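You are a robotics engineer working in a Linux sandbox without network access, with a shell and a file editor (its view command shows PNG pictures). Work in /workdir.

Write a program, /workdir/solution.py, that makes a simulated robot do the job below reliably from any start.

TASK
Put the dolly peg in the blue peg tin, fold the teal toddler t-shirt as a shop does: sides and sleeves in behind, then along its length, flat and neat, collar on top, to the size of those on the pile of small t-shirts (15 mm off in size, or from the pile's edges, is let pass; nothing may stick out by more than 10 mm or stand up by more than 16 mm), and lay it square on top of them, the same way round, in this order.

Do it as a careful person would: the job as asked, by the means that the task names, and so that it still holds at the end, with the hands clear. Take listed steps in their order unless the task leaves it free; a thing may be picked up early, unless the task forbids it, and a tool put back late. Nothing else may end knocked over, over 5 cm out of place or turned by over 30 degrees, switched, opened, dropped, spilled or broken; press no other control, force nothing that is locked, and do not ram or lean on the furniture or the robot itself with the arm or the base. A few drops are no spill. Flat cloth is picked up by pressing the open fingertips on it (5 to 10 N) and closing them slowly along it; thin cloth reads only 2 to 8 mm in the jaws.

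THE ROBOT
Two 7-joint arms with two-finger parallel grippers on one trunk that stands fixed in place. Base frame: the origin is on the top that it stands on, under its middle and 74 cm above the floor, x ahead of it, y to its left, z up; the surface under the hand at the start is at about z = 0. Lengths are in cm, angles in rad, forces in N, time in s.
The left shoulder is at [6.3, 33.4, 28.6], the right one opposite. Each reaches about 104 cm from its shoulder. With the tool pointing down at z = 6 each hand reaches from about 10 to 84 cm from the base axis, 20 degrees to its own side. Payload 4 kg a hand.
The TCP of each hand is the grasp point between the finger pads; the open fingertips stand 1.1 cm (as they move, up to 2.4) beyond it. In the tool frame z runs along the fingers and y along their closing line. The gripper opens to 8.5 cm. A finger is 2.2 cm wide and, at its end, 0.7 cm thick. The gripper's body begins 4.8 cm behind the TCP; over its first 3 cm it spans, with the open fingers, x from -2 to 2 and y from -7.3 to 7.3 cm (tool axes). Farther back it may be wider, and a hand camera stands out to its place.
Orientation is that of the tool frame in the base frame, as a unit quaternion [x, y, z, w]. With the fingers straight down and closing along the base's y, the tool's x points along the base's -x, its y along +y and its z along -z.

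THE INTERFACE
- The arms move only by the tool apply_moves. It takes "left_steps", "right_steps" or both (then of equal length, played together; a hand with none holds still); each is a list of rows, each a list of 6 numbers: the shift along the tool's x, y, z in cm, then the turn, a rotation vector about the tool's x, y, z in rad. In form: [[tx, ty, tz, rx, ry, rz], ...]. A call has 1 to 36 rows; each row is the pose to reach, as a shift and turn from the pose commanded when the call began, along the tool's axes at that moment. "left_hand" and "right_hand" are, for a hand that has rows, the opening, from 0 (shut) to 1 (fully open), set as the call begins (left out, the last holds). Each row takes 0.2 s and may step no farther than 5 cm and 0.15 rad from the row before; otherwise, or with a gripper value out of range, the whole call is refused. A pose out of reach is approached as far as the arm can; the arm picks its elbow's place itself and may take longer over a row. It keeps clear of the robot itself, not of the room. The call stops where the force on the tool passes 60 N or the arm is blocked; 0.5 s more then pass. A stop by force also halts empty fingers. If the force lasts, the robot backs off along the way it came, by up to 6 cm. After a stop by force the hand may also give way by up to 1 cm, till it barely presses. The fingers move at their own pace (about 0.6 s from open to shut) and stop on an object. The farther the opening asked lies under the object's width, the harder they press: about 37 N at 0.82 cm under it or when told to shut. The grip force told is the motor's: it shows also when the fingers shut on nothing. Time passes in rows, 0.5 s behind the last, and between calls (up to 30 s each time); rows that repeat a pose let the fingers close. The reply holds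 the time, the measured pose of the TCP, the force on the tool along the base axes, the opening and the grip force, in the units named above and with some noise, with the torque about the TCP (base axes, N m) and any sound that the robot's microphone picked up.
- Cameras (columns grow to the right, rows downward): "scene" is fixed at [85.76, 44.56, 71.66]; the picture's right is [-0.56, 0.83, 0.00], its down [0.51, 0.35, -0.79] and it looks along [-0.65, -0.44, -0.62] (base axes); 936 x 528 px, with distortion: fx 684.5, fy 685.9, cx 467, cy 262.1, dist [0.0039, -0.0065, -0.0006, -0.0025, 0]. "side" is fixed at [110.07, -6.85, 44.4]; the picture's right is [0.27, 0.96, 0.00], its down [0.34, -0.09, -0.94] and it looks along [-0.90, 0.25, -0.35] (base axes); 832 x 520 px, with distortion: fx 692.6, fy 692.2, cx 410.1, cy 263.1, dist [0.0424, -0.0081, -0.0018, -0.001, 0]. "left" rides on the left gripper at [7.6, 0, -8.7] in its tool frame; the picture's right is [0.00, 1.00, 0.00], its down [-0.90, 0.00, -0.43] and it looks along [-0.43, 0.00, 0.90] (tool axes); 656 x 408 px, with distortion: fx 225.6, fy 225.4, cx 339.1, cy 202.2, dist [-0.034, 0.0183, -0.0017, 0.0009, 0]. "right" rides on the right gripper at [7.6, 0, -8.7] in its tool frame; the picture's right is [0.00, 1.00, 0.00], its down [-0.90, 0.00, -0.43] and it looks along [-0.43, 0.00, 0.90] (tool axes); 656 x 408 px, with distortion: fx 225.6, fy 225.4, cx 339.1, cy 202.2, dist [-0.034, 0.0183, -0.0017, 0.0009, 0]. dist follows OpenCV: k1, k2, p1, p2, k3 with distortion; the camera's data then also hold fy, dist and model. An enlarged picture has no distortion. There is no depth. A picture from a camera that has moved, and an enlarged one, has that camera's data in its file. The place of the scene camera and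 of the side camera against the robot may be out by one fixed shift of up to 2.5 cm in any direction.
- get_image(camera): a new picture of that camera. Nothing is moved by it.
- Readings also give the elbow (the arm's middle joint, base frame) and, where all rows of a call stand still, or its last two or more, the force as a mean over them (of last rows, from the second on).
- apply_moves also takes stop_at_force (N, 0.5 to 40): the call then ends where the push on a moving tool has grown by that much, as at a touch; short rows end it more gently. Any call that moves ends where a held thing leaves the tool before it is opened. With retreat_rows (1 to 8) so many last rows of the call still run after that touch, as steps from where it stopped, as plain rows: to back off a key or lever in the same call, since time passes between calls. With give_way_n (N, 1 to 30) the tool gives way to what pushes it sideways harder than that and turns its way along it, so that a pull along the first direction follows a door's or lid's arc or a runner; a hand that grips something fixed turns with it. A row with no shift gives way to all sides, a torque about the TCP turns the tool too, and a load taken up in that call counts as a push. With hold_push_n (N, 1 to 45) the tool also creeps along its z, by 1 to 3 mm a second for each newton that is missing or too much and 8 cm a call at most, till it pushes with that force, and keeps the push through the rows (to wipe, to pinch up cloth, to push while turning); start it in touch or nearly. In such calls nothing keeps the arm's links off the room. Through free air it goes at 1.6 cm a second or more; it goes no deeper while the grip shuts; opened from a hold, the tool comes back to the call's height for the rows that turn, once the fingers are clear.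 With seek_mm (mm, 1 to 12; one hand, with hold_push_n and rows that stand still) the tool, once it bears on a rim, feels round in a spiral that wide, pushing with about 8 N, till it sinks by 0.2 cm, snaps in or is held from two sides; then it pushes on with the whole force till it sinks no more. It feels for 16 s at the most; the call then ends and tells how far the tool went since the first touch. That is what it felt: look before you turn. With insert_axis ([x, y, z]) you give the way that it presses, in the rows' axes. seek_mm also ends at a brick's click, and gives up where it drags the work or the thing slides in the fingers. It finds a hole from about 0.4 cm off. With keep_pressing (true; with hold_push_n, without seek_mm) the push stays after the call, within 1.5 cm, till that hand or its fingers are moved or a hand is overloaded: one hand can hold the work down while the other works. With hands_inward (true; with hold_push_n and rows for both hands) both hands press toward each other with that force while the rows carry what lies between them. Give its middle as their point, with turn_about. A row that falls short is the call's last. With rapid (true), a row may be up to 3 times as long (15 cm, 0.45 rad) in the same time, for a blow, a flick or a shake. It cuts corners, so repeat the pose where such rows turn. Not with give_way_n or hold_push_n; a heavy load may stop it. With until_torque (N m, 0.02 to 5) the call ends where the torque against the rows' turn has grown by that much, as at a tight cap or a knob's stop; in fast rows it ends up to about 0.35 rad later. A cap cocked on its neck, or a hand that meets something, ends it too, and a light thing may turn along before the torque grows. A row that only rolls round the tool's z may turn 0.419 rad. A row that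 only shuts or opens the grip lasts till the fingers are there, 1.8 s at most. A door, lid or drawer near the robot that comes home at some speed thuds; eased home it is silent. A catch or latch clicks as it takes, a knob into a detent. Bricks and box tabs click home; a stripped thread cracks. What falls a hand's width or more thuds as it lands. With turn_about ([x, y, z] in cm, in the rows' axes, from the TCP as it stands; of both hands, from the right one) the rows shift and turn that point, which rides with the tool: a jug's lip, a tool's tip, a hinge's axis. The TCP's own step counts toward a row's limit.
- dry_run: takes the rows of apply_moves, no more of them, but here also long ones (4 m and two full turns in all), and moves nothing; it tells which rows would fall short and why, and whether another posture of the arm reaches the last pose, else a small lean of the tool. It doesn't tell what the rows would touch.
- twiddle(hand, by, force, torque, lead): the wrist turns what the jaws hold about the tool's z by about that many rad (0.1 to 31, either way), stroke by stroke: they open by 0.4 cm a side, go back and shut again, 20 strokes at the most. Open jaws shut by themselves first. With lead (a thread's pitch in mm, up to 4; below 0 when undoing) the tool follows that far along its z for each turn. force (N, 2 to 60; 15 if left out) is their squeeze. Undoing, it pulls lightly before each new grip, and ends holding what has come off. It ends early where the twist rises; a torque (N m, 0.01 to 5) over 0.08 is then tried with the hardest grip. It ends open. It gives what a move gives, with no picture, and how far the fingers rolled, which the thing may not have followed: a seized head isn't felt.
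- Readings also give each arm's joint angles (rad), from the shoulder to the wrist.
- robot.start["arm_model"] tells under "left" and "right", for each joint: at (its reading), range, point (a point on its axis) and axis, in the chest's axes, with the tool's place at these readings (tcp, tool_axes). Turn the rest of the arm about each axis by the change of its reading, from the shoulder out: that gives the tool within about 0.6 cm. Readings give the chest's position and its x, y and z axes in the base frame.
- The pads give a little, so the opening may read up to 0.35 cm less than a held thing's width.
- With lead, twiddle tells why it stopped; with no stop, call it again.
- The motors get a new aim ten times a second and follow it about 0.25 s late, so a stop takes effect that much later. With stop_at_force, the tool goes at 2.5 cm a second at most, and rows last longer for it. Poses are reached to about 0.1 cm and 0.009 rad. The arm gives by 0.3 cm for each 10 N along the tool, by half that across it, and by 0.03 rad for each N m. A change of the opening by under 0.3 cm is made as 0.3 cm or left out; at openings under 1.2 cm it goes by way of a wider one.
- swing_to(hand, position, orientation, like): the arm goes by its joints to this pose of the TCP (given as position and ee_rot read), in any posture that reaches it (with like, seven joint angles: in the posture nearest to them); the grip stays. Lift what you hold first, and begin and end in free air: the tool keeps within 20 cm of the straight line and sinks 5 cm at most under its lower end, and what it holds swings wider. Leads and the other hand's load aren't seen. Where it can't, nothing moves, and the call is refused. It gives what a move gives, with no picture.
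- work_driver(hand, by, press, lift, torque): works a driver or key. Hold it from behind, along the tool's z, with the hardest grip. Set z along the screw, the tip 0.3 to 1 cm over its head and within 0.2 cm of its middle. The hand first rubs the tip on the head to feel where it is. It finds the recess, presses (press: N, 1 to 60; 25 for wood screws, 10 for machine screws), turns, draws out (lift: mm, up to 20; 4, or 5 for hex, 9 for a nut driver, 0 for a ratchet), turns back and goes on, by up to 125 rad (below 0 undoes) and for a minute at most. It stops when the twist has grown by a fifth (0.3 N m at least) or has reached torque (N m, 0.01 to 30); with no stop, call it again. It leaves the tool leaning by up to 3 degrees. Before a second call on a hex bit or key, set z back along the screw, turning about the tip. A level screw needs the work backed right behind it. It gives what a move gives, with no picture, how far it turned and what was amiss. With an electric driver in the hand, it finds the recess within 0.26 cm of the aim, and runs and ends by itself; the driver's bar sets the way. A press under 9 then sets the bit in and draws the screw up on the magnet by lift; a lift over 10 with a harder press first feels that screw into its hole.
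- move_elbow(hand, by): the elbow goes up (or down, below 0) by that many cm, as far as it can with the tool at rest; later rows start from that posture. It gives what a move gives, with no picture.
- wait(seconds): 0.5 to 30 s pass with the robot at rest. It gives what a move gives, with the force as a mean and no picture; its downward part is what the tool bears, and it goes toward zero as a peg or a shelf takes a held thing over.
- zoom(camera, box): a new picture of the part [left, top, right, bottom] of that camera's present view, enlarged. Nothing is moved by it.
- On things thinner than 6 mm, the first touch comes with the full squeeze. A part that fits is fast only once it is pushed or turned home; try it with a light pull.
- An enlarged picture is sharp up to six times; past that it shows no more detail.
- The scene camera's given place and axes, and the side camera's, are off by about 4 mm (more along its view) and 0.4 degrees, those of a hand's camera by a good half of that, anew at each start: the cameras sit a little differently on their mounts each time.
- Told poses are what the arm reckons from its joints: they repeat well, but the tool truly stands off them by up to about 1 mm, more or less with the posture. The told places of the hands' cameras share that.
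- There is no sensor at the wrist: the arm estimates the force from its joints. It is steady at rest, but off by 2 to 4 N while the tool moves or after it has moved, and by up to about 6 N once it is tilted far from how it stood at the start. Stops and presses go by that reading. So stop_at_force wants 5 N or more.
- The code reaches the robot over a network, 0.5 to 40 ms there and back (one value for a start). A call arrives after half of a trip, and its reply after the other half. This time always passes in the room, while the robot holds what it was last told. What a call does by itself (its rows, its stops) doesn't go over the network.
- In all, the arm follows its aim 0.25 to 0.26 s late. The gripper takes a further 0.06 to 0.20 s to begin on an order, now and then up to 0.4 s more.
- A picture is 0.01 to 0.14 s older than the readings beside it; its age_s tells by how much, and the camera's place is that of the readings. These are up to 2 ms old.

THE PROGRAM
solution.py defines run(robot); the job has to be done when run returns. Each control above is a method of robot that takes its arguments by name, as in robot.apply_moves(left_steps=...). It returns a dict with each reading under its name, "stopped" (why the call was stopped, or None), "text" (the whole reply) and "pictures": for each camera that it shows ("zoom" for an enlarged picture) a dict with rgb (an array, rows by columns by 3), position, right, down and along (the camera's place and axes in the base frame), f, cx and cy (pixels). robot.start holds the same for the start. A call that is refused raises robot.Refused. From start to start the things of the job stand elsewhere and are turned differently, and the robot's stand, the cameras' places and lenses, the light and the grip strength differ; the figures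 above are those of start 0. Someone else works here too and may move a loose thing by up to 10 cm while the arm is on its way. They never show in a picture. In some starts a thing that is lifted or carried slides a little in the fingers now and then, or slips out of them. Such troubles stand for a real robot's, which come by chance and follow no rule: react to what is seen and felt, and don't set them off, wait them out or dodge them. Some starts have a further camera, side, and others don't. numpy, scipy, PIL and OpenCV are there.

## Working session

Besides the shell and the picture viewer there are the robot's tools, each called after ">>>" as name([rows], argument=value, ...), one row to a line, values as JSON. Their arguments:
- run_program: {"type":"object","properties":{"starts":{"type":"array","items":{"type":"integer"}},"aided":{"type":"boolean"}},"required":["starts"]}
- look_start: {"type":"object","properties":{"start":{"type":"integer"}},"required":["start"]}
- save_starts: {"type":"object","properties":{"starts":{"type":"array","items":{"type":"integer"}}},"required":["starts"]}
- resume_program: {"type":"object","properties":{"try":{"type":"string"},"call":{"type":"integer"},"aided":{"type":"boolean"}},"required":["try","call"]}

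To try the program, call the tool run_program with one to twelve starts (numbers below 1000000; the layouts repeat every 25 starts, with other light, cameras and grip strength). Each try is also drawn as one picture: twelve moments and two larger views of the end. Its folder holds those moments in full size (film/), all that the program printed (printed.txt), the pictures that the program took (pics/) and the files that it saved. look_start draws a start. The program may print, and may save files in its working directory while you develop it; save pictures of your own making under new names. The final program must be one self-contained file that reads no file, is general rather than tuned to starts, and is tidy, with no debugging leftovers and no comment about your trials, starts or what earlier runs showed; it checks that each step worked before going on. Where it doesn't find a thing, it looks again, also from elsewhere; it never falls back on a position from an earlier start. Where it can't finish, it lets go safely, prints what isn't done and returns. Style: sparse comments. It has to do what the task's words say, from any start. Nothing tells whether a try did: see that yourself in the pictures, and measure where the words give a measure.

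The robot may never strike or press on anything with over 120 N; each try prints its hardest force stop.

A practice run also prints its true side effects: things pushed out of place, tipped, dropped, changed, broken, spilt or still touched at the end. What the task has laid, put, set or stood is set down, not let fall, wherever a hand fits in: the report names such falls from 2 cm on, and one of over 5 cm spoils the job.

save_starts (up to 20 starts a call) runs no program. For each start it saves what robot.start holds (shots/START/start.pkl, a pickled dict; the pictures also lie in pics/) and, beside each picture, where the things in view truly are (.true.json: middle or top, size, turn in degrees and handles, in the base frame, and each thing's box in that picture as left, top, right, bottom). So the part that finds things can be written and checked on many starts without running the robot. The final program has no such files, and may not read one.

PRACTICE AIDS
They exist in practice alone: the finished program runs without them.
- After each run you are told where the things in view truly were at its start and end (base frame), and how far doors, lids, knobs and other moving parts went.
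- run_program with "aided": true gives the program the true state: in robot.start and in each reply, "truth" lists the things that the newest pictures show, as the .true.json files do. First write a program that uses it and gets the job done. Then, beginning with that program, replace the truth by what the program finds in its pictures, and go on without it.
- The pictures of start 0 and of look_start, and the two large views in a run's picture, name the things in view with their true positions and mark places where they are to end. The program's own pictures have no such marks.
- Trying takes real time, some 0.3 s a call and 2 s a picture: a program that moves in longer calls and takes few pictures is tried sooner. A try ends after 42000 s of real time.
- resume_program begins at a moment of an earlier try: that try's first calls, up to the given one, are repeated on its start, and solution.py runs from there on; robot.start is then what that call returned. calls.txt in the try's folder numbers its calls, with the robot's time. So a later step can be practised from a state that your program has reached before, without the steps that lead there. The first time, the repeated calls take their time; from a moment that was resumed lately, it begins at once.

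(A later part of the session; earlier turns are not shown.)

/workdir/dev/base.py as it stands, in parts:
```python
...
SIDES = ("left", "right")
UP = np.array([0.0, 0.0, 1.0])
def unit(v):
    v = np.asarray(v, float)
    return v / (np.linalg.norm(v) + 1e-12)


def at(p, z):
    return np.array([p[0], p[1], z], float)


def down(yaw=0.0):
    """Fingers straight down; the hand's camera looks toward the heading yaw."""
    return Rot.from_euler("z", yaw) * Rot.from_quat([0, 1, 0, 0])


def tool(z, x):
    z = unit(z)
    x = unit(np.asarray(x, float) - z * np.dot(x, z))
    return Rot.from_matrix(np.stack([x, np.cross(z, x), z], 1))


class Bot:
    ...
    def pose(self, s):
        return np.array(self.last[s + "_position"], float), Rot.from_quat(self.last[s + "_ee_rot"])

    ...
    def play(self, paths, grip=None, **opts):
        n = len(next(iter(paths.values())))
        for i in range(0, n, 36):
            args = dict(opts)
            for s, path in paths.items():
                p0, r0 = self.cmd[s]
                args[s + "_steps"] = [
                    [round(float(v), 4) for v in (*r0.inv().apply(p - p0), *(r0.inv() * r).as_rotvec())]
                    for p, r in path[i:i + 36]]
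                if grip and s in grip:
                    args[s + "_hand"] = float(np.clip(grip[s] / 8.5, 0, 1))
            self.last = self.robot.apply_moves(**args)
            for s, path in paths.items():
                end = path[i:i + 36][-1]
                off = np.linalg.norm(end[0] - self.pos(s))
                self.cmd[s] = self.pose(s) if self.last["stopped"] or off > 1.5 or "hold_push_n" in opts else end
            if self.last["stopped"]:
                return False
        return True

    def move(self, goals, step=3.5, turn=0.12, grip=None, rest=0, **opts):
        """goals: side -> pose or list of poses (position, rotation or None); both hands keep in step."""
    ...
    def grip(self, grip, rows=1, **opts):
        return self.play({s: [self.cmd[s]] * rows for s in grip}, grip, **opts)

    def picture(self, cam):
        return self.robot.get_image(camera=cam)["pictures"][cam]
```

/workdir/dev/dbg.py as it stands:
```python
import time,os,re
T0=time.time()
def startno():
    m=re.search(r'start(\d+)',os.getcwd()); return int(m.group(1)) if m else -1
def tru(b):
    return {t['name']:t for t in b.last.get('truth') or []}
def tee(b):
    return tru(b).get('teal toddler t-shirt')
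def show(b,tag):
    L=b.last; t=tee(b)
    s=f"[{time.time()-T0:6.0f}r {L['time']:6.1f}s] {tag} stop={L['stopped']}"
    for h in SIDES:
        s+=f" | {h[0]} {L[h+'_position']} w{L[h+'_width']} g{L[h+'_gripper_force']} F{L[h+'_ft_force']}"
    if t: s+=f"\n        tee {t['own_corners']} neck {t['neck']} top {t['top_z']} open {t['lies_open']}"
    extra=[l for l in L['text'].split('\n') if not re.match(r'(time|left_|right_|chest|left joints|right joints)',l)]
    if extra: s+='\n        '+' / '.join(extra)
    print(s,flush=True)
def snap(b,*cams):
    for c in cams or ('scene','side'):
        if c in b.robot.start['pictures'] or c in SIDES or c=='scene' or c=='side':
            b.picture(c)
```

```bash
cd /workdir; cat > dev/sheet.py <<'E'
import sys,glob,cv2,numpy as np,os
def sheet(files,out,w=620,cols=3):
    ims=[]
    for f in files:
        im=cv2.imread(f); h=int(w*0.61)
        k=min(w/im.shape[1],h/im.shape[0])
        r=cv2.resize(im,None,fx=k,fy=k,interpolation=cv2.INTER_AREA)
        c=np.zeros((h,w,3),np.uint8); c[:r.shape[0],:r.shape[1]]=r[:h,:w]
        p=f.split('/'); t=(p[-3][-12:] if len(p)>2 and p[-2] in('pics','film') else p[-2][-12:] if len(p)>1 else '')+' '+p[-1][:-4]
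        cv2.putText(c,t,(4,16),0,.5,(0,0,0),3);cv2.putText(c,t,(4,16),0,.5,(0,255,255),1)
        ims.append(c)
    while len(ims)%cols: ims.append(ims[0]*0)
    cv2.imwrite(out,np.vstack([np.hstack(ims[i:i+cols]) for i in range(0,len(ims),cols)]),[1,88])
if __name__=='__main__':
    a=sys.argv[1:]; w=620;cols=3
    if a[0].isdigit(): cols=int(a[0]); w=int(a[1]); a=a[2:]
    sheet(a,'/workdir/v/s.jpg',w,cols)
E
ls runs/004_start18/pics; python3 dev/sheet.py 3 620 $(ls runs/004_start18/pics/*.png | tail -7) $(ls runs/004_start24/pics/*.png | tail -5)
```

```text
000_left.json
000_left.png
000_right.json
000_right.png
000_scene.json
000_scene.png
000_side.json
000_side.png
002_left.json
002_left.png
005_left.json
005_left.png
009_left.json
009_left.png
012_scene.json
012_scene.png
013_side.json
013_side.png
014_left.json
014_left.png
015_right.json
015_right.png
```

View /workdir/v/s.jpg

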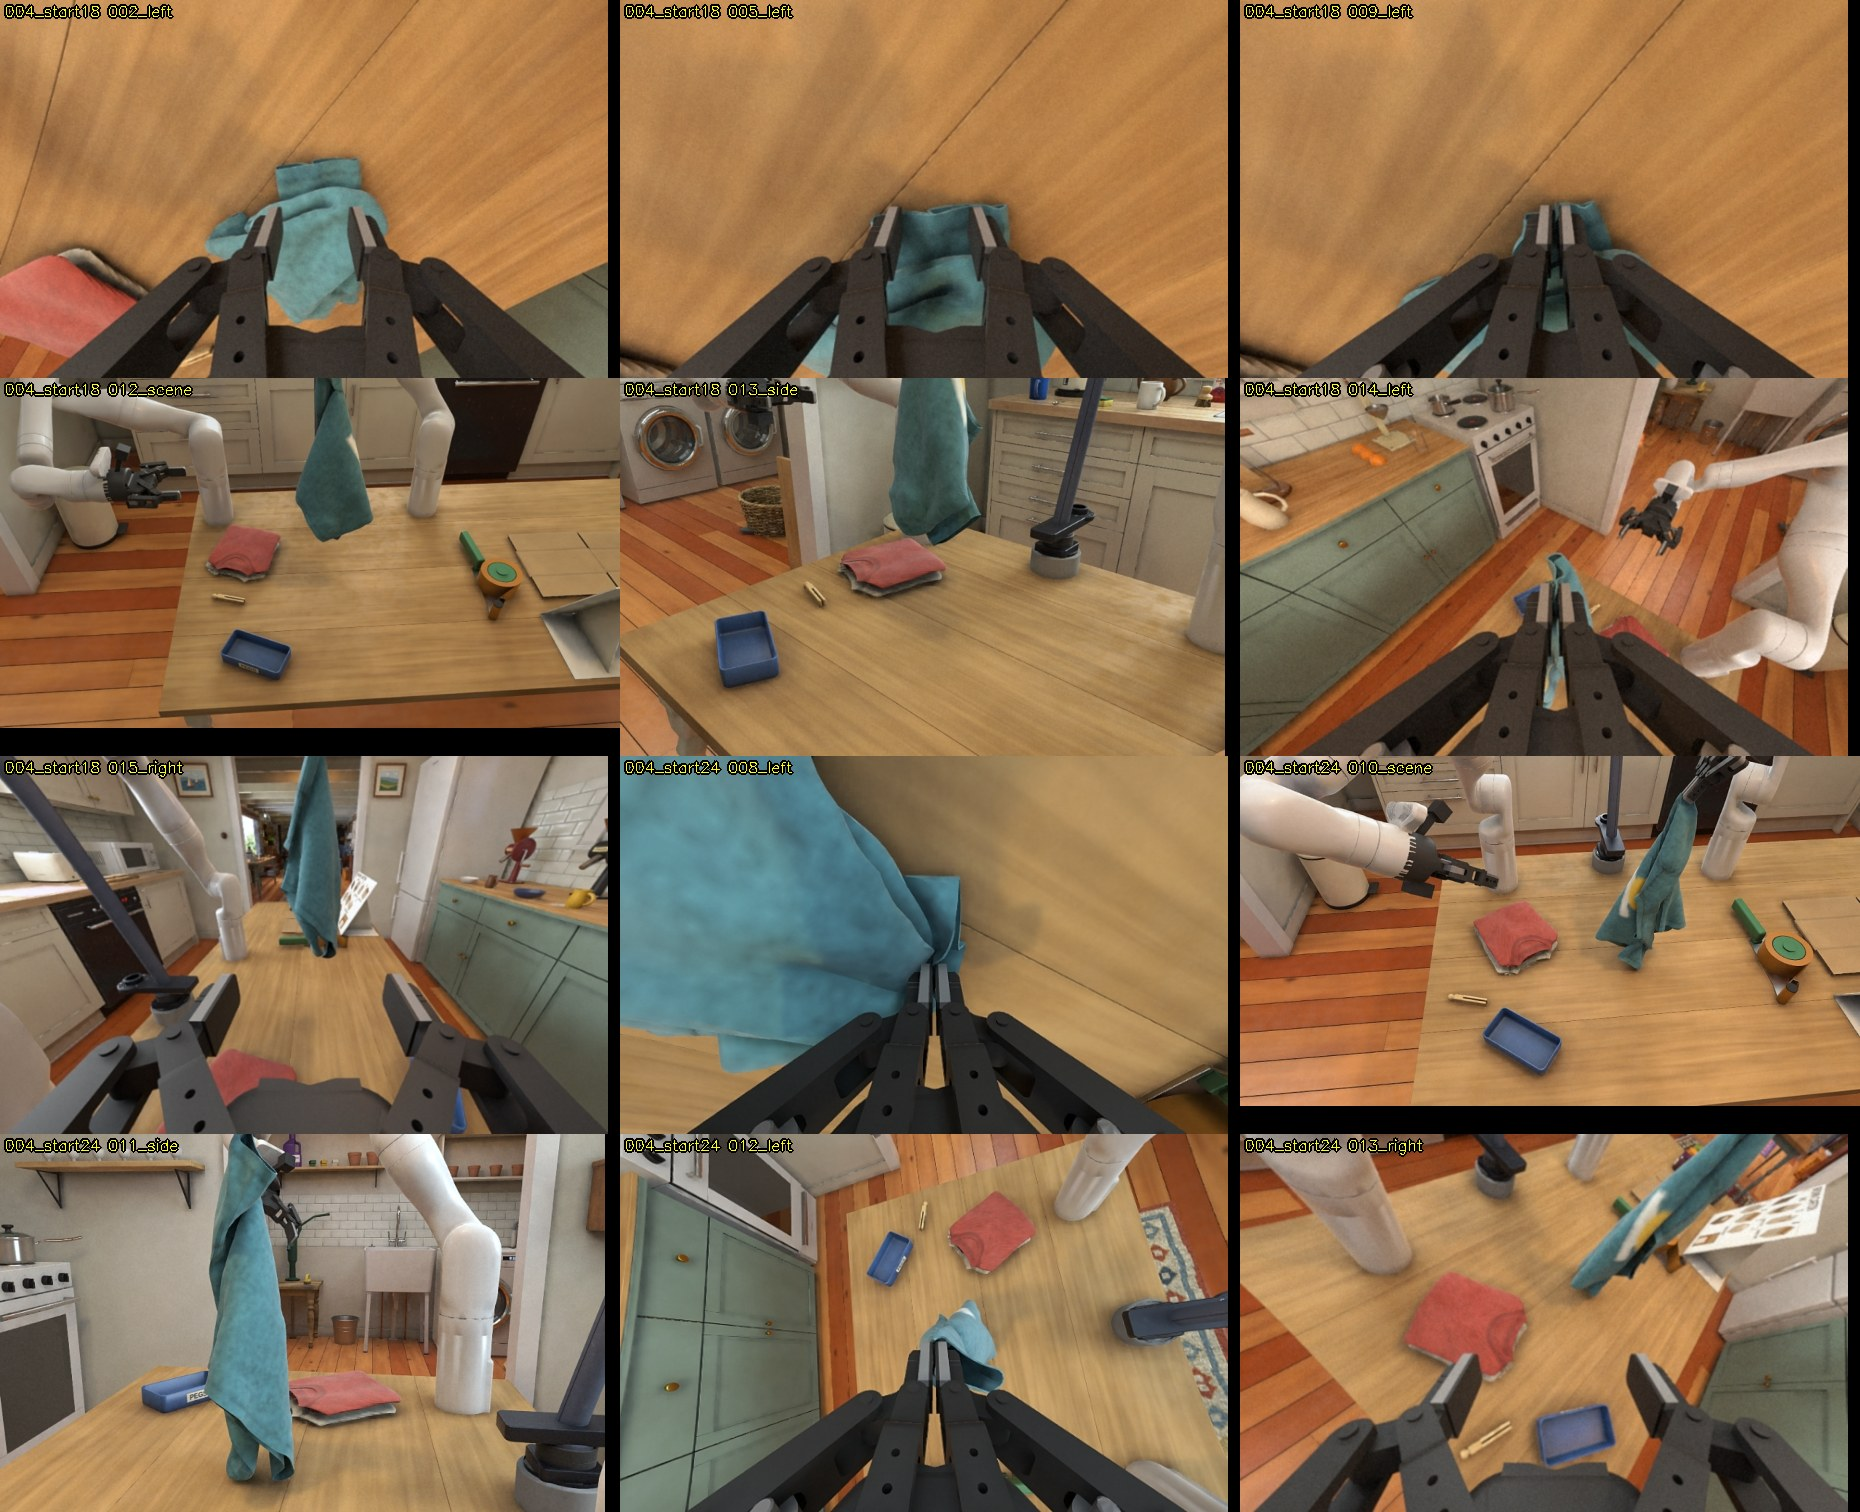

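```bash
cd /workdir; cat > dev/kin.py <<'E'


class Arm:
    """Forward and inverse kinematics from the robot's own arm model."""

    def __init__(self, model, chest):
        self.q0 = np.array(model["at"])
        self.range = np.array(model["range"])
        self.points = np.array(model["point"]) + chest
        self.axes = np.array([unit(a) for a in model["axis"]])
        self.tcp = np.array(model["tcp"]) + chest
        self.rot = Rot.from_matrix(np.array(model["tool_axes"]).T).as_matrix()

    def forward(self, q):
        r, t = np.eye(3), np.zeros(3)
        points, axes = np.empty((7, 3)), np.empty((7, 3))
        for i in range(7):
            points[i], axes[i] = r @ self.points[i] + t, r @ self.axes[i]
            turn = cv2.Rodrigues(axes[i] * (q[i] - self.q0[i]))[0]
            r, t = turn @ r, turn @ (t - points[i]) + points[i]
        return r @ self.tcp + t, r @ self.rot, points, axes

    def inverse(self, p, rot, q, rounds=40):
        q, goal = np.array(q, float), rot.as_matrix()
        for _ in range(rounds):
            tcp, r, points, axes = self.forward(q)
            err = np.r_[(p - tcp) / 30, cv2.Rodrigues(goal @ r.T)[0].ravel()]
            if np.linalg.norm(err) < 2e-3:
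                return q
            jac = np.vstack([np.cross(axes, tcp - points).T / 30, axes.T])
            dq = jac.T @ np.linalg.solve(jac @ jac.T + 2e-3 * np.eye(6), err)
            q += dq * min(1, 0.4 / np.abs(dq).max())
        return None
E
cat dev/base.py dev/kin.py > /tmp/k.py; cat >> /tmp/k.py <<'E'
import pickle
np.set_printoptions(precision=2,suppress=True,linewidth=150)
for s in range(25):
    d=pickle.load(open(f'shots/{s}/start.pkl','rb'))
    print(s,d['left_joint angles'],d['right_joint angles'],d['left_ee_rot'])
d=pickle.load(open(f'shots/0/start.pkl','rb'))
for h in SIDES:
    A=Arm(d['arm_model'][h],np.array(d['chest position']))
    print(h,*A.forward(np.zeros(7)),sep='\n')
E
python3 /tmp/k.py
```

```text
0 [0.702, 0.372, 1.148, 1.738, -0.354, 1.262, -2.609] [0.195, 0.363, -0.473, 1.388, 0.166, 1.429, 2.477] [0.001, 1.0, 0.0, 0.001]
1 [-0.391, 0.309, -0.716, 1.454, 0.204, 1.454, 2.819] [0.724, 0.316, -0.065, 1.414, 0.021, 1.414, 2.353] [0.0, 1.0, 0.002, 0.0]
2 [0.251, 0.433, -0.449, 1.48, 0.194, 1.272, 2.419] [-0.6, 0.564, -1.272, 1.494, 0.538, 1.48, 2.466] [0.0, 1.0, 0.001, 0.0]
3 [2.028, -0.644, 1.326, 1.614, 0.628, 1.682, 2.461] [0.148, 0.372, -0.538, 1.408, 0.19, 1.414, 2.457] [0.0, 1.0, 0.001, 0.001]
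4 [2.011, -0.442, 1.307, 1.695, 0.424, 1.569, 2.41] [0.433, 0.452, -0.265, 1.382, 0.117, 1.323, 2.44] [0.0, 1.0, 0.0, 0.0]
5 [-0.112, 0.248, -0.623, 1.583, 0.147, 1.36, 2.611] [-0.038, 0.374, -0.698, 1.576, 0.246, 1.283, 2.443] [-0.001, 1.0, 0.0, -0.001]
6 [0.639, 0.515, 1.201, 1.429, -0.478, 1.515, -2.602] [0.757, 0.347, -0.026, 1.525, 0.01, 1.267, 2.358] [-0.001, 1.0, 0.0, 0.001]
7 [2.311, -0.766, 1.189, 1.752, 0.705, 1.695, 1.998] [0.091, 0.414, -0.602, 1.55, 0.243, 1.251, 2.412] [0.0, 1.0, 0.0, 0.001]
8 [1.82, -0.62, 1.239, 1.679, 0.586, 1.667, 2.557] [0.541, 0.267, -0.222, 1.557, 0.059, 1.325, 2.372] [0.0, 1.0, 0.0, 0.002]
9 [0.347, 0.389, -0.34, 1.236, 0.127, 1.538, 2.471] [2.046, -0.667, 1.351, 1.67, 0.651, 1.627, 2.431] [0.0, 1.0, 0.0, 0.0]
10 [-0.7, 0.651, -1.272, 1.541, 0.627, 1.415, 2.529] [0.049, 0.387, -0.663, 1.447, 0.239, 1.389, 2.423] [0.0, 1.0, 0.0, 0.0]
11 [0.92, 0.447, 0.052, 1.138, -0.023, 1.557, 2.269] [0.182, 0.304, 0.81, 1.497, -0.22, 1.433, -2.508] [0.0, 1.0, 0.0, 0.0]
12 [0.476, 0.536, -0.417, 1.0, 0.209, 1.642, 2.318] [0.169, 0.115, 0.648, 1.574, -0.07, 1.477, -2.667] [0.0, 1.0, 0.0, 0.0]
13 [-0.429, 0.222, 0.291, 1.433, -0.063, 1.496, -2.423] [0.944, 0.457, 0.082, 1.162, -0.038, 1.522, 2.272] [0.0, 1.0, 0.0, 0.0]
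14 [-0.609, 0.637, -1.408, 1.454, 0.628, 1.567, 2.377] [0.208, 0.414, -0.515, 1.408, 0.204, 1.37, 2.414] [-0.001, 1.0, 0.0, 0.001]
15 [0.356, 0.501, 0.709, 1.464, -0.332, 1.297, -2.763] [0.635, 0.276, -0.134, 1.44, 0.038, 1.428, 2.37] [-0.001, 1.0, 0.0, 0.0]
16 [2.288, -0.742, 1.395, 1.566, 0.731, 1.691, 2.297] [0.157, 0.37, -0.473, 1.543, 0.175, 1.269, 2.484] [-0.001, 1.0, -0.002, 0.0]
17 [-0.548, 0.579, -1.269, 1.445, 0.548, 1.515, 2.442] [-0.101, 0.304, -0.695, 1.548, 0.195, 1.36, 2.529] [0.0, 1.0, -0.001, -0.001]
18 [0.113, 0.351, -0.522, 1.501, 0.178, 1.337, 2.491] [-0.691, 0.62, -1.421, 1.527, 0.613, 1.518, 2.409] [0.0, 1.0, 0.0, 0.0]
19 [-0.182, 0.281, -0.375, 1.63, 0.106, 1.251, 2.927] [-0.035, 0.344, -0.679, 1.52, 0.218, 1.356, 2.478] [0.0, 1.0, 0.0, 0.0]
20 [-0.927, 0.641, -1.536, 1.705, 0.642, 1.44, 2.44] [0.15, 0.41, -0.572, 1.435, 0.222, 1.361, 2.412] [-0.003, 1.0, -0.003, 0.0]
21 [0.763, 0.524, 0.12, 0.974, -0.061, 1.646, 2.478] [0.237, 0.435, 0.874, 1.534, -0.339, 1.332, -2.47] [0.0, 1.0, -0.001, 0.001]
22 [0.632, 0.583, -0.234, 0.892, 0.129, 1.679, 2.328] [0.339, 0.213, 0.895, 1.578, -0.166, 1.429, -2.573] [0.0, 1.0, 0.0, 0.0]
23 [0.482, 0.688, 1.133, 1.395, -0.618, 1.442, -2.505] [0.67, 0.3, -0.115, 1.445, 0.033, 1.396, 2.358] [0.0, 1.0, 0.0, 0.0]
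24 [0.696, 0.51, 0.01, 0.997, -0.005, 1.634, 2.456] [0.272, 0.541, 0.962, 1.349, -0.438, 1.47, -2.48] [0.001, 1.0, 0.0, 0.0]
left
[  5.99  32.87 133.05]
[[-1.  0. -0.]
 [-0. -1. -0.]
 [-0. -0.  1.]]
[[  6.01  33.    15.75]
 [  6.01  33.54  28.58]
 [  6.    34.18  49.62]
 [  6.    33.53  70.66]
 [  6.01  32.9   91.51]
 [  6.    32.89 102.1 ]
 [  5.99  32.87 118.85]]
[[ 0.  0. -1.]
 [ 0.  1.  0.]
 [-0.  0.  1.]
 [-0.  1. -0.]
 [-0.  0.  1.]
 [-0.  1. -0.]
 [-0. -0.  1.]]
right
[  5.99 -32.86 133.05]
[[-1.  0. -0.]
 [-0. -1. -0.]
 [-0. -0.  1.]]
[[  6.01 -33.    15.75]
 [  6.01 -33.54  28.58]
 [  6.01 -34.17  49.62]
 [  6.   -33.53  70.66]
 [  6.   -32.9   91.5 ]
 [  6.   -32.88 102.1 ]
 [  6.   -32.87 118.85]]
[[ 0.  0.  1.]
 [-0.  1.  0.]
 [ 0.  0. -1.]
 [ 0.  1.  0.]
 [ 0.  0. -1.]
 [-0.  1.  0.]
 [ 0.  0. -1.]]
```

```bash
cd /workdir; python3 - <<'E'
s=open('dev/base.py').read()
s=s.replace('''                self.cmd[s] = self.pose(s) if self.last["stopped"] or off > 1.5 or "hold_push_n" in opts else end
            if self.last["stopped"]:
                return False''','''                self.cmd[s] = self.pose(s) if cut or off > 1.5 or "hold_push_n" in opts else end
            if cut:
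                return False''')
s=s.replace('''            self.last = self.robot.apply_moves(**args)
''','''            self.last = self.robot.apply_moves(**args)
            cut = bool(self.last["stopped"]) or "out of reach" in self.last["text"]
''')
open('dev/base.py','w').write(s)
E
cat > dev/mid.py <<'E'

BASE = {"left": np.array([6.0, 33.0, 0.0]), "right": np.array([6.0, -33.0, 0.0])}
OTHER = {"left": "right", "right": "left"}
CAM_AT = np.array([7.6, 0, -8.7])


def wrap(a):
    return (a + math.pi) % (2 * math.pi) - math.pi


def heading(v):
    return math.atan2(v[1], v[0])


def along(a):
    return np.array([math.cos(a), math.sin(a), 0.0])


def inward(s, p):
    """The yaw at which the wrist is in the middle of its range over p."""
    return heading(BASE[s] - at(p, 0))


def easy_yaw(s, p, yaw):
    return min((yaw, yaw + math.pi), key=lambda a: abs(wrap(a - inward(s, p))))


def arm_of(b, s):
    import pickle
    d = b.robot.start if "arm_model" in b.robot.start else pickle.load(open('/workdir/shots/0/start.pkl', 'rb'))
    return Arm(d["arm_model"][s], np.array(d["chest position"]))


def swing(b, s, p, r):
    az = heading(at(p, 0) - BASE[s]) * (-1 if s == "left" else 1)
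    q = arm_of(b, s).inverse(np.array(p, float), r, [az, 0.4, 0, 1.4, 0, 1.3, 0], 100)
    q = [az, 0.4, 0, 1.4, 0, 1.3, 0] if q is None else wrap(q)
    b.last = b.robot.swing_to(hand=s, position=[float(v) for v in p], orientation=[float(v) for v in r.as_quat()], like=[float(v) for v in q])
    b.cmd[s] = b.pose(s)


def look_pose(eye, target, yaw):
    """Tool pose with the camera at eye and the target above the fingers in its picture."""
    ray = unit(np.asarray(target, float) - eye)
    r = tool(ray, -along(yaw)) * Rot.from_euler("y", 0.10)
    return eye - r.apply(CAM_AT), r


def look(b, s, target, h=52, back=8):
    yaw = inward(s, target)
    return look_pose(at(target, h) + along(yaw) * back, at(target, 0), yaw)


def project(pic, pts):
    d = np.asarray(pts, float) - pic["position"]
    z = d @ pic["along"]
    z = np.where(z < 1, np.nan, z)
    x, y = d @ pic["right"] / z, d @ pic["down"] / z
    k = pic.get("dist")
    if k is not None:
        r2 = x * x + y * y
        g = 1 + k[0] * r2 + k[1] * r2 * r2 + k[4] * r2 ** 3
        x, y = x * g + 2 * k[2] * x * y + k[3] * (r2 + 2 * x * x), y * g + k[2] * (r2 + 2 * y * y) + 2 * k[3] * x * y
    return np.stack([pic["cx"] + pic["f"] * x, pic["cy"] + pic.get("fy", pic["f"]) * y], -1)


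def zoom_on(b, s, c, half=28):
    pic = b.picture(s)
    uv = project(pic, [at(c, 0) + half * along(a) for a in np.arange(12) * math.pi / 6])
    h, w = pic["rgb"].shape[:2]
    lo, hi = np.clip(np.nanmin(uv, 0), 0, [w - 9, h - 9]), np.clip(np.nanmax(uv, 0), 9, [w, h])
    return b.robot.zoom(camera=s, box=[int(lo[0]), int(lo[1]), int(hi[0]), int(hi[1])])["pictures"]["zoom"]


def pinch(b, targets, opening=4.0, push=7, top=9):
    b.move({s: [(at(p, max(top, min(b.cmd[s][0][2], 14))), down(y)), (at(p, 4.2), None)] for s, (p, y) in targets.items()}, grip={s: opening for s in targets}, step=4.5, turn=.145)
    for s, (p, y) in targets.items():
        b.move({s: (at(p, 1.2), None)}, step=0.5, stop_at_force=push)
    show(b, 'touch')
    b.grip({s: 0 for s in targets}, 1)
    show(b, 'shut')
E
cat > dev/e3.py <<'E'
def run(robot):
    b=Bot(robot); s=startno(); t=tee(b)
    c=np.array(t['centre'])
    n=unit(at(np.array(t['neck'])-c,0)); m=np.cross(UP,n)
    loc=lambda u,v: at(c,0)+u*n+v*m
    a0=heading(n)
    p=loc(-8.3,5.5); yaw=easy_yaw('left',p,a0+math.radians(-30))
    swing(b,'left',at(p,22),down(yaw)); show(b,'swing')
    swing(b,'right',[40,-35,35],down(math.pi)); show(b,'swing')
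    print(b.last['left_joint angles'],b.last['right_joint angles'])
    pinch(b,{'left':(p,yaw)},opening=3.0 if s>25 else 4.0)
    y2=inward('left',[42,0,0])+[0,1.2,-1.2][s%3]
    b.move({'left':[(at(p,20),None),([42,-10,49],down(y2))]},step=4.5,turn=.145,rest=3); show(b,'lift')
    snap(b,'scene','side')
    b.move({'left':[([42,-6,42],None),([42,32,5],None)]},step=4.5); show(b,'laid')
    b.move({'right':look(b,'right',[42,8,0])},step=4.8,turn=.145); show(b,'look')
    print(b.last['left_joint angles'],b.last['right_joint angles'])
    zoom_on(b,'right',[42,8,0])
    snap(b,'scene','side')
E
cat > dev/mk.sh <<'E'
cd /workdir; cat dev/base.py dev/kin.py dev/mid.py dev/dbg.py "$@" > solution.py; python3 -c "import ast;ast.parse(open('solution.py').read())"
E
sh dev/mk.sh dev/e3.py
```

```text
(no output)
```

>>> run_program(starts=[18,12,24,22,2,43,37,49], aided=true)

```text
start 18: the program ran to its end; ended at 31 s after 14 calls; force stops 0; side effects: duck tee is still touched; picture: runs/005_start18/film.png
truly, at the start (base frame, cm): dolly peg middle [42.1, -27.7, 0.8], turned -107.0 degrees; peg tin top [60.9, -19.9, 0.4], turned 65.0 degrees; teal toddler t-shirt middle [41.7, 5.1, 2.3], its own corners (two of the hem, then the upper outer ends) [[32.8, 3.5, 0.2], [39.5, -2.7, 1.5], [46.9, -4.0, 1.1], [38.7, 15.4, 0.1]], the middle of its top edge [52.3, 1.3, 1.5], 24% lying open; blue peg tin middle [60.9, -19.9, 1.8], turned 65.0 degrees; folded red t-shirt middle [25.2, -23.6, 3.0], turned -109.0 degrees; folded cream t-shirt middle [25.3, -24.5, 1.0], turned -111.0 degrees; green tape gun middle [37.9, 44.2, 2.9], turned 5.0 degrees
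truly, at the end (base frame, cm): dolly peg middle [42.1, -27.7, 0.8], turned -107.0 degrees; peg tin top [60.9, -19.9, 0.4], turned 65.0 degrees; teal toddler t-shirt middle [43.7, 11.4, 1.5], its own corners (two of the hem, then the upper outer ends) [[43.1, 14.2, 0.1], [39.2, -7.0, 0.2], [44.5, -5.0, 0.1], [41.0, 31.0, 0.1]], the middle of its top edge [42.2, 14.5, 1.1], 43% lying open; green tape gun middle [37.9, 44.2, 2.9], turned 5.0 degrees; brown carton right top flap middle [43.0, 63.0, 0.4], turned to -0.0 degrees (shut 90.0, open 0.0); brown carton right wall middle [34.5, 63.0, 0.4], turned to 2.0 degrees (shut 90.0, open 0.0); brown carton back top flap middle [43.4, 66.5, 1.1], turned to 0.0 degrees (shut 90.0, open 0.0); brown carton right bottom flap middle [26.0, 63.0, 0.4], turned to -0.0 degrees (shut 90.0, open 0.0); brown carton back wall middle [34.5, 66.5, 1.1], turned to 178.0 degrees (shut 90.0, open 0.0); brown carton back bottom flap middle [25.6, 66.5, 1.1], turned to 0.0 degrees (shut 90.0, open 0.0); folded red t-shirt middle [25.2, -23.6, 3.0], turned -109.0 degrees
truly, parts that move: brown carton right top flap turns from 90 (shut) to 0 (open) degrees: -0 at the start, -0 to -0 on the way, -0 at the end; brown carton right wall turns from 90 (shut) to 0 (open) degrees: 2 at the start, 2 to 2 on the way, 2 at the end; brown carton back top flap turns from 90 (shut) to 0 (open) degrees: 0 at the start, 0 to 0 on the way, 0 at the end; brown carton right bottom flap turns from 90 (shut) to 0 (open) degrees: -0 at the start, -0 to -0 on the way, -0 at the end; brown carton back wall turns from 90 (shut) to 0 (open) degrees: 178 at the start, 178 to 178 on the way, 178 at the end; brown carton back bottom flap turns from 90 (shut) to 0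 (open) degrees: 0 at the start, 0 to 0 on the way, 0 at the end
 [46.78, -27.66, 30.99] w8.53 g0.1 F[0.1, 0.2, 0.0]
        tee [[32.8, 3.5, 0.2], [39.5, -2.7, 1.5], [46.9, -4.0, 1.1], [38.7, 15.4, 0.1]] neck [52.3, 1.3, 1.5] top 6.0 open 0.24
[    10r   14.6s] swing stop=None | l [35.73, 13.09, 22.01] w8.53 g0.2 F[0.3, 1.0, -2.0] | r [39.97, -35.01, 34.99] w8.53 g0.1 F[1.0, -0.1, 0.2]
        tee [[32.8, 3.5, 0.2], [39.5, -2.7, 1.5], [46.9, -4.0, 1.1], [38.7, 15.4, 0.1]] neck [52.3, 1.3, 1.5] top 6.0 open 0.24
[0.499, 0.222, -0.105, 1.909, 0.028, 1.011, 0.253] [-0.182, 0.073, -0.131, 1.646, 0.01, 1.422, 0.047]
[    40r   17.8s] touch stop=stopped in row 5 (left hand): the force on the tool changed by as much as was asked; the commanded pose now lies on the row's line, as far along as the tool got | l [35.8, 13.03, 2.53] w4.0 g0.1 F[-0.8, 1.1, 1.8] | r [39.97, -35.0, 34.98] w8.53 g0.0 F[1.0, 0.0, 0.3]
        tee [[32.8, 3.5, 0.2], [39.5, -2.7, 1.5], [46.9, -4.0, 1.1], [38.7, 15.4, 0.1]] neck [52.3, 1.3, 1.5] top 6.0 open 0.24
        stopped in row 5 (left hand): the force on the tool changed by as much as was asked; the commanded pose now lies on the row's line, as far along as the tool got
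[    89r   20.1s] shut stop=None | l [35.76, 13.05, 2.67] w0.32 g32.5 F[0.2, 2.2, 3.4] | r [39.97, -35.0, 34.98] w8.53 g0.1 F[1.0, 0.0, 0.3]
        tee [[32.8, 3.5, 0.2], [39.5, -2.6, 1.6], [47.0, -3.8, 1.4], [37.3, 14.4, 0.1]] neck [52.3, 1.5, 1.6] top 5.9 open 0.23
[   150r   23.5s] lift stop=None | l [41.17, -7.27, 45.72] w0.32 g32.6 F[1.1, 0.4, -3.6] | r [39.97, -35.0, 34.98] w8.53 g0.1 F[1.0, 0.0, 0.3]
        tee [[48.1, -0.6, 19.4], [38.1, -9.0, 3.1], [44.4, -9.0, 3.5], [41.4, -5.8, 40.7]] neck [46.7, -4.4, 22.5] top 44.8 open 0.14
        left hand out of reach, approached as far as the arm can: row 13 (row 13: joint 6 at its end (1 is at the shoulder); short by 4.2 cm and 0.017 rad)
[   223r   27.6s] laid stop=None | l [42.03, 32.0, 5.13] w0.32 g32.7 F[-0.2, 0.5, -2.9] | r [39.97, -35.01, 34.98] w8.53 g0.0 F[1.0, 0.0, 0.3]
        tee [[43.1, 14.2, 0.1], [39.2, -7.0, 0.2], [44.5, -5.0, 0.1], [41.1, 31.0, 0.1]] neck [42.2, 14.5, 1.1] top 4.2 open 0.43
[   269r   30.5s] look stop=None | l [42.02, 31.98, 5.13] w0.32 g33.2 F[-0.1, 0.5, -2.9] | r [33.31, -2.01, 41.65] w8.53 g0.0 F[-2.3, -0.1, -0.7]
        tee [[43.1, 14.2, 0.1], [39.2, -7.0, 0.2], [44.5, -5.0, 0.1], [41.0, 31.0, 0.1]] neck [42.2, 14.5, 1.1] top 4.2 open 0.43
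[0.044, 0.555, 0.035, 2.131, -0.061, 0.456, 0.799] [0.312, 0.08, -0.581, 1.47, 0.052, 1.354, -0.045]

start 12: the program ran to its end; ended at 35 s after 14 calls; force stops 1, the hardest at 63 N; side effects: duck tee is still touched; picture: runs/005_start12/film.png
truly, at the start (base frame, cm): dolly peg middle [47.3, -39.7, 0.8], turned -67.0 degrees; peg tin top [59.9, -29.5, 0.4], turned -115.0 degrees; teal toddler t-shirt middle [38.8, -4.7, 2.3], its own corners (two of the hem, then the upper outer ends) [[30.9, -9.2, 0.2], [39.3, -12.7, 1.5], [46.7, -11.5, 1.1], [32.5, 4.0, 0.1]], the middle of its top edge [50.1, -4.8, 1.5], 24% lying open; folded red t-shirt middle [29.1, -31.1, 3.0], turned -59.0 degrees; folded cream t-shirt middle [29.8, -31.5, 1.0], turned -61.0 degrees; blue peg tin middle [59.9, -29.5, 1.8], turned -115.0 degrees
truly, at the end (base frame, cm): dolly peg middle [47.3, -39.7, 0.8], turned -67.0 degrees; peg tin top [59.9, -29.5, 0.4], turned -115.0 degrees; teal toddler t-shirt middle [43.5, 11.7, 1.6], its own corners (two of the hem, then the upper outer ends) [[41.7, 14.5, 0.2], [39.0, -9.0, 0.7], [42.1, -3.1, 0.1], [42.4, 32.2, 3.5]], the middle of its top edge [45.3, 15.4, 0.2], 43% lying open; green tape gun middle [38.5, 37.0, 2.9], turned 6.0 degrees; brown carton right top flap middle [43.0, 53.0, 0.4], turned to -0.0 degrees (shut 90.0, open 0.0); brown carton right wall middle [34.5, 53.0, 0.4], turned to 2.0 degrees (shut 90.0, open 0.0); brown carton back top flap middle [43.4, 56.5, 1.1], turned to 0.0 degrees (shut 90.0, open 0.0); brown carton back wall middle [34.5, 56.5, 1.1], turned to 178.0 degrees (shut 90.0, open 0.0); brown carton right bottom flap middle [26.0, 53.0, 0.4], turned to -0.0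 degrees (shut 90.0, open 0.0); brown carton back bottom flap middle [25.6, 56.5, 1.1], turned to 0.0 degrees (shut 90.0, open 0.0); brown carton front top flap middle [43.4, 71.5, 0.2], turned to 0.0 degrees (shut 90.0, open 0.0); brown carton left top flap middle [43.0, 75.0, 0.8], turned to 0.0 degrees (shut 90.0, open 0.0); brown carton left wall middle [34.5, 75.0, 0.8], turned to 2.0 degrees (shut 90.0, open 0.0)
truly, parts that move: brown carton right top flap turns from 90 (shut) to 0 (open) degrees: -0 at the start, -0 to -0 on the way, -0 at the end; brown carton right wall turns from 90 (shut) to 0 (open) degrees: 2 at the start, 2 to 2 on the way, 2 at the end; brown carton back top flap turns from 90 (shut) to 0 (open) degrees: 0 at the start, 0 to 0 on the way, 0 at the end; brown carton back wall turns from 90 (shut) to 0 (open) degrees: 178 at the start, 178 to 178 on the way, 178 at the end; brown carton right bottom flap turns from 90 (shut) to 0 (open) degrees: -0 at the start, -0 to -0 on the way, -0 at the end; brown carton back bottom flap turns from 90 (shut) to 0 (open) degrees: 0 at the start, 0 to 0 on the way, 0 at the end; brown carton front top flap turns from 90 (shut) to 0 (open) degrees: 0 at the start, 0 to 0 on the way, 0 at the end; brown carton left top flap turns from 90 (shut) to 0 (open) degrees: 0 at the start, 0 to 0 on the way, 0 at the end
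ck [50.1, -4.8, 1.5] top 6.0 open 0.24
[0.948, 0.318, 0.045, 1.772, -0.019, 1.056, -0.361] [-0.077, 0.072, -0.016, 1.646, 0.003, 1.424, 0.056]
[    46r   20.1s] touch stop=stopped in row 6 (left hand): the force on the tool changed by as much as was asked; the commanded pose now lies on the row's line, as far along as the tool got | l [30.67, 0.79, 2.5] w4.0 g0.4 F[0.6, 0.4, 2.9] | r [40.02, -35.04, 34.99] w8.51 g0.2 F[0.1, -0.4, 1.3]
        tee [[30.9, -9.2, 0.2], [39.3, -12.7, 1.5], [46.7, -11.5, 1.1], [32.5, 4.0, 0.1]] neck [50.1, -4.8, 1.5] top 6.0 open 0.24
        stopped in row 6 (left hand): the force on the tool changed by as much as was asked; the commanded pose now lies on the row's line, as far along as the tool got
[   155r   25.6s] shut stop=None | l [30.67, 0.81, 2.64] w0.48 g9.4 F[2.2, 0.1, 6.8] | r [40.02, -35.04, 34.99] w8.51 g0.1 F[0.0, -0.4, 1.2]
        tee [[30.9, -9.2, 0.2], [39.3, -12.7, 1.6], [46.8, -11.4, 1.4], [31.5, 2.6, 0.1]] neck [50.0, -4.6, 1.6] top 5.9 open 0.23
[   217r   28.8s] lift stop=None | l [40.56, -8.47, 45.34] w0.44 g8.9 F[2.2, 1.8, 0.7] | r [40.02, -35.04, 34.99] w8.51 g0.1 F[0.0, -0.4, 1.2]
        tee [[46.5, -3.7, 18.1], [37.9, -11.9, 2.5], [42.7, -9.8, 2.3], [40.2, -7.5, 41.0]] neck [48.1, -6.0, 22.1] top 44.5 open 0.14
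        left hand out of reach, approached as far as the arm can: row 12 (row 12: joint 6 at its end (1 is at the shoulder); short by 4.1 cm and 0.017 rad)
[   282r   32.4s] laid stop=stopped in row 13 (left hand): the force on the tool passed its limit at 63 N (the readings are from after the stop); the commanded pose is now the measured one | l [43.28, 31.8, 7.76] w0.44 g8.6 F[0.8, -0.4, 7.3] | r [40.03, -35.03, 34.99] w8.51 g0.0 F[0.0, -0.1, 1.0]
        tee [[41.7, 14.5, 0.2], [39.0, -9.0, 0.7], [42.1, -3.1, 0.1], [42.4, 32.2, 3.5]] neck [45.3, 15.4, 0.2] top 6.9 open 0.43
        stops so far: 1, the hardest at 63 N / stopped in row 13 (left hand): the force on the tool passed its limit at 63 N (the readings are from after the stop); the commanded pose is now the measured one
[   329r   35.3s] look stop=None | l [43.3, 31.68, 7.73] w0.44 g8.6 F[1.8, 1.1, 1.6] | r [33.33, -1.99, 41.7] w8.51 g0.2 F[-0.8, -0.9, -0.4]
        tee [[41.7, 14.5, 0.2], [39.0, -9.0, 0.7], [42.1, -3.1, 0.1], [42.4, 32.2, 3.5]] neck [45.3, 15.4, 0.2] top 6.8 open 0.43
        stops so far: 1, the hardest at 63 N
[0.059, 0.494, 0.035, 2.107, -0.031, 0.503, 0.709] [0.403, 0.072, -0.478, 1.471, 0.038, 1.353, -0.033]

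start 24: the program ran to its end; ended at 29 s after 14 calls; force stops 1, the hardest at 84 N; side effects: jam tape gun is still touched; duck tee is still touched; picture: runs/005_start24/film.png
truly, at the start (base frame, cm): dolly peg middle [46.0, -41.2, 0.8], turned -105.0 degrees; peg tin top [57.6, -29.2, 0.4], turned -126.0 degrees; teal toddler t-shirt middle [38.6, -4.1, 2.3], its own corners (two of the hem, then the upper outer ends) [[29.5, -3.7, 0.2], [34.8, -11.2, 1.5], [41.8, -14.0, 1.1], [37.8, 6.7, 0.1]], the middle of its top edge [48.1, -10.0, 1.5], 24% lying open; blue peg tin middle [57.6, -29.2, 1.8], turned -126.0 degrees; folded red t-shirt middle [28.3, -29.4, 3.0], turned -61.0 degrees; folded cream t-shirt middle [29.0, -29.6, 1.0], turned -64.0 degrees
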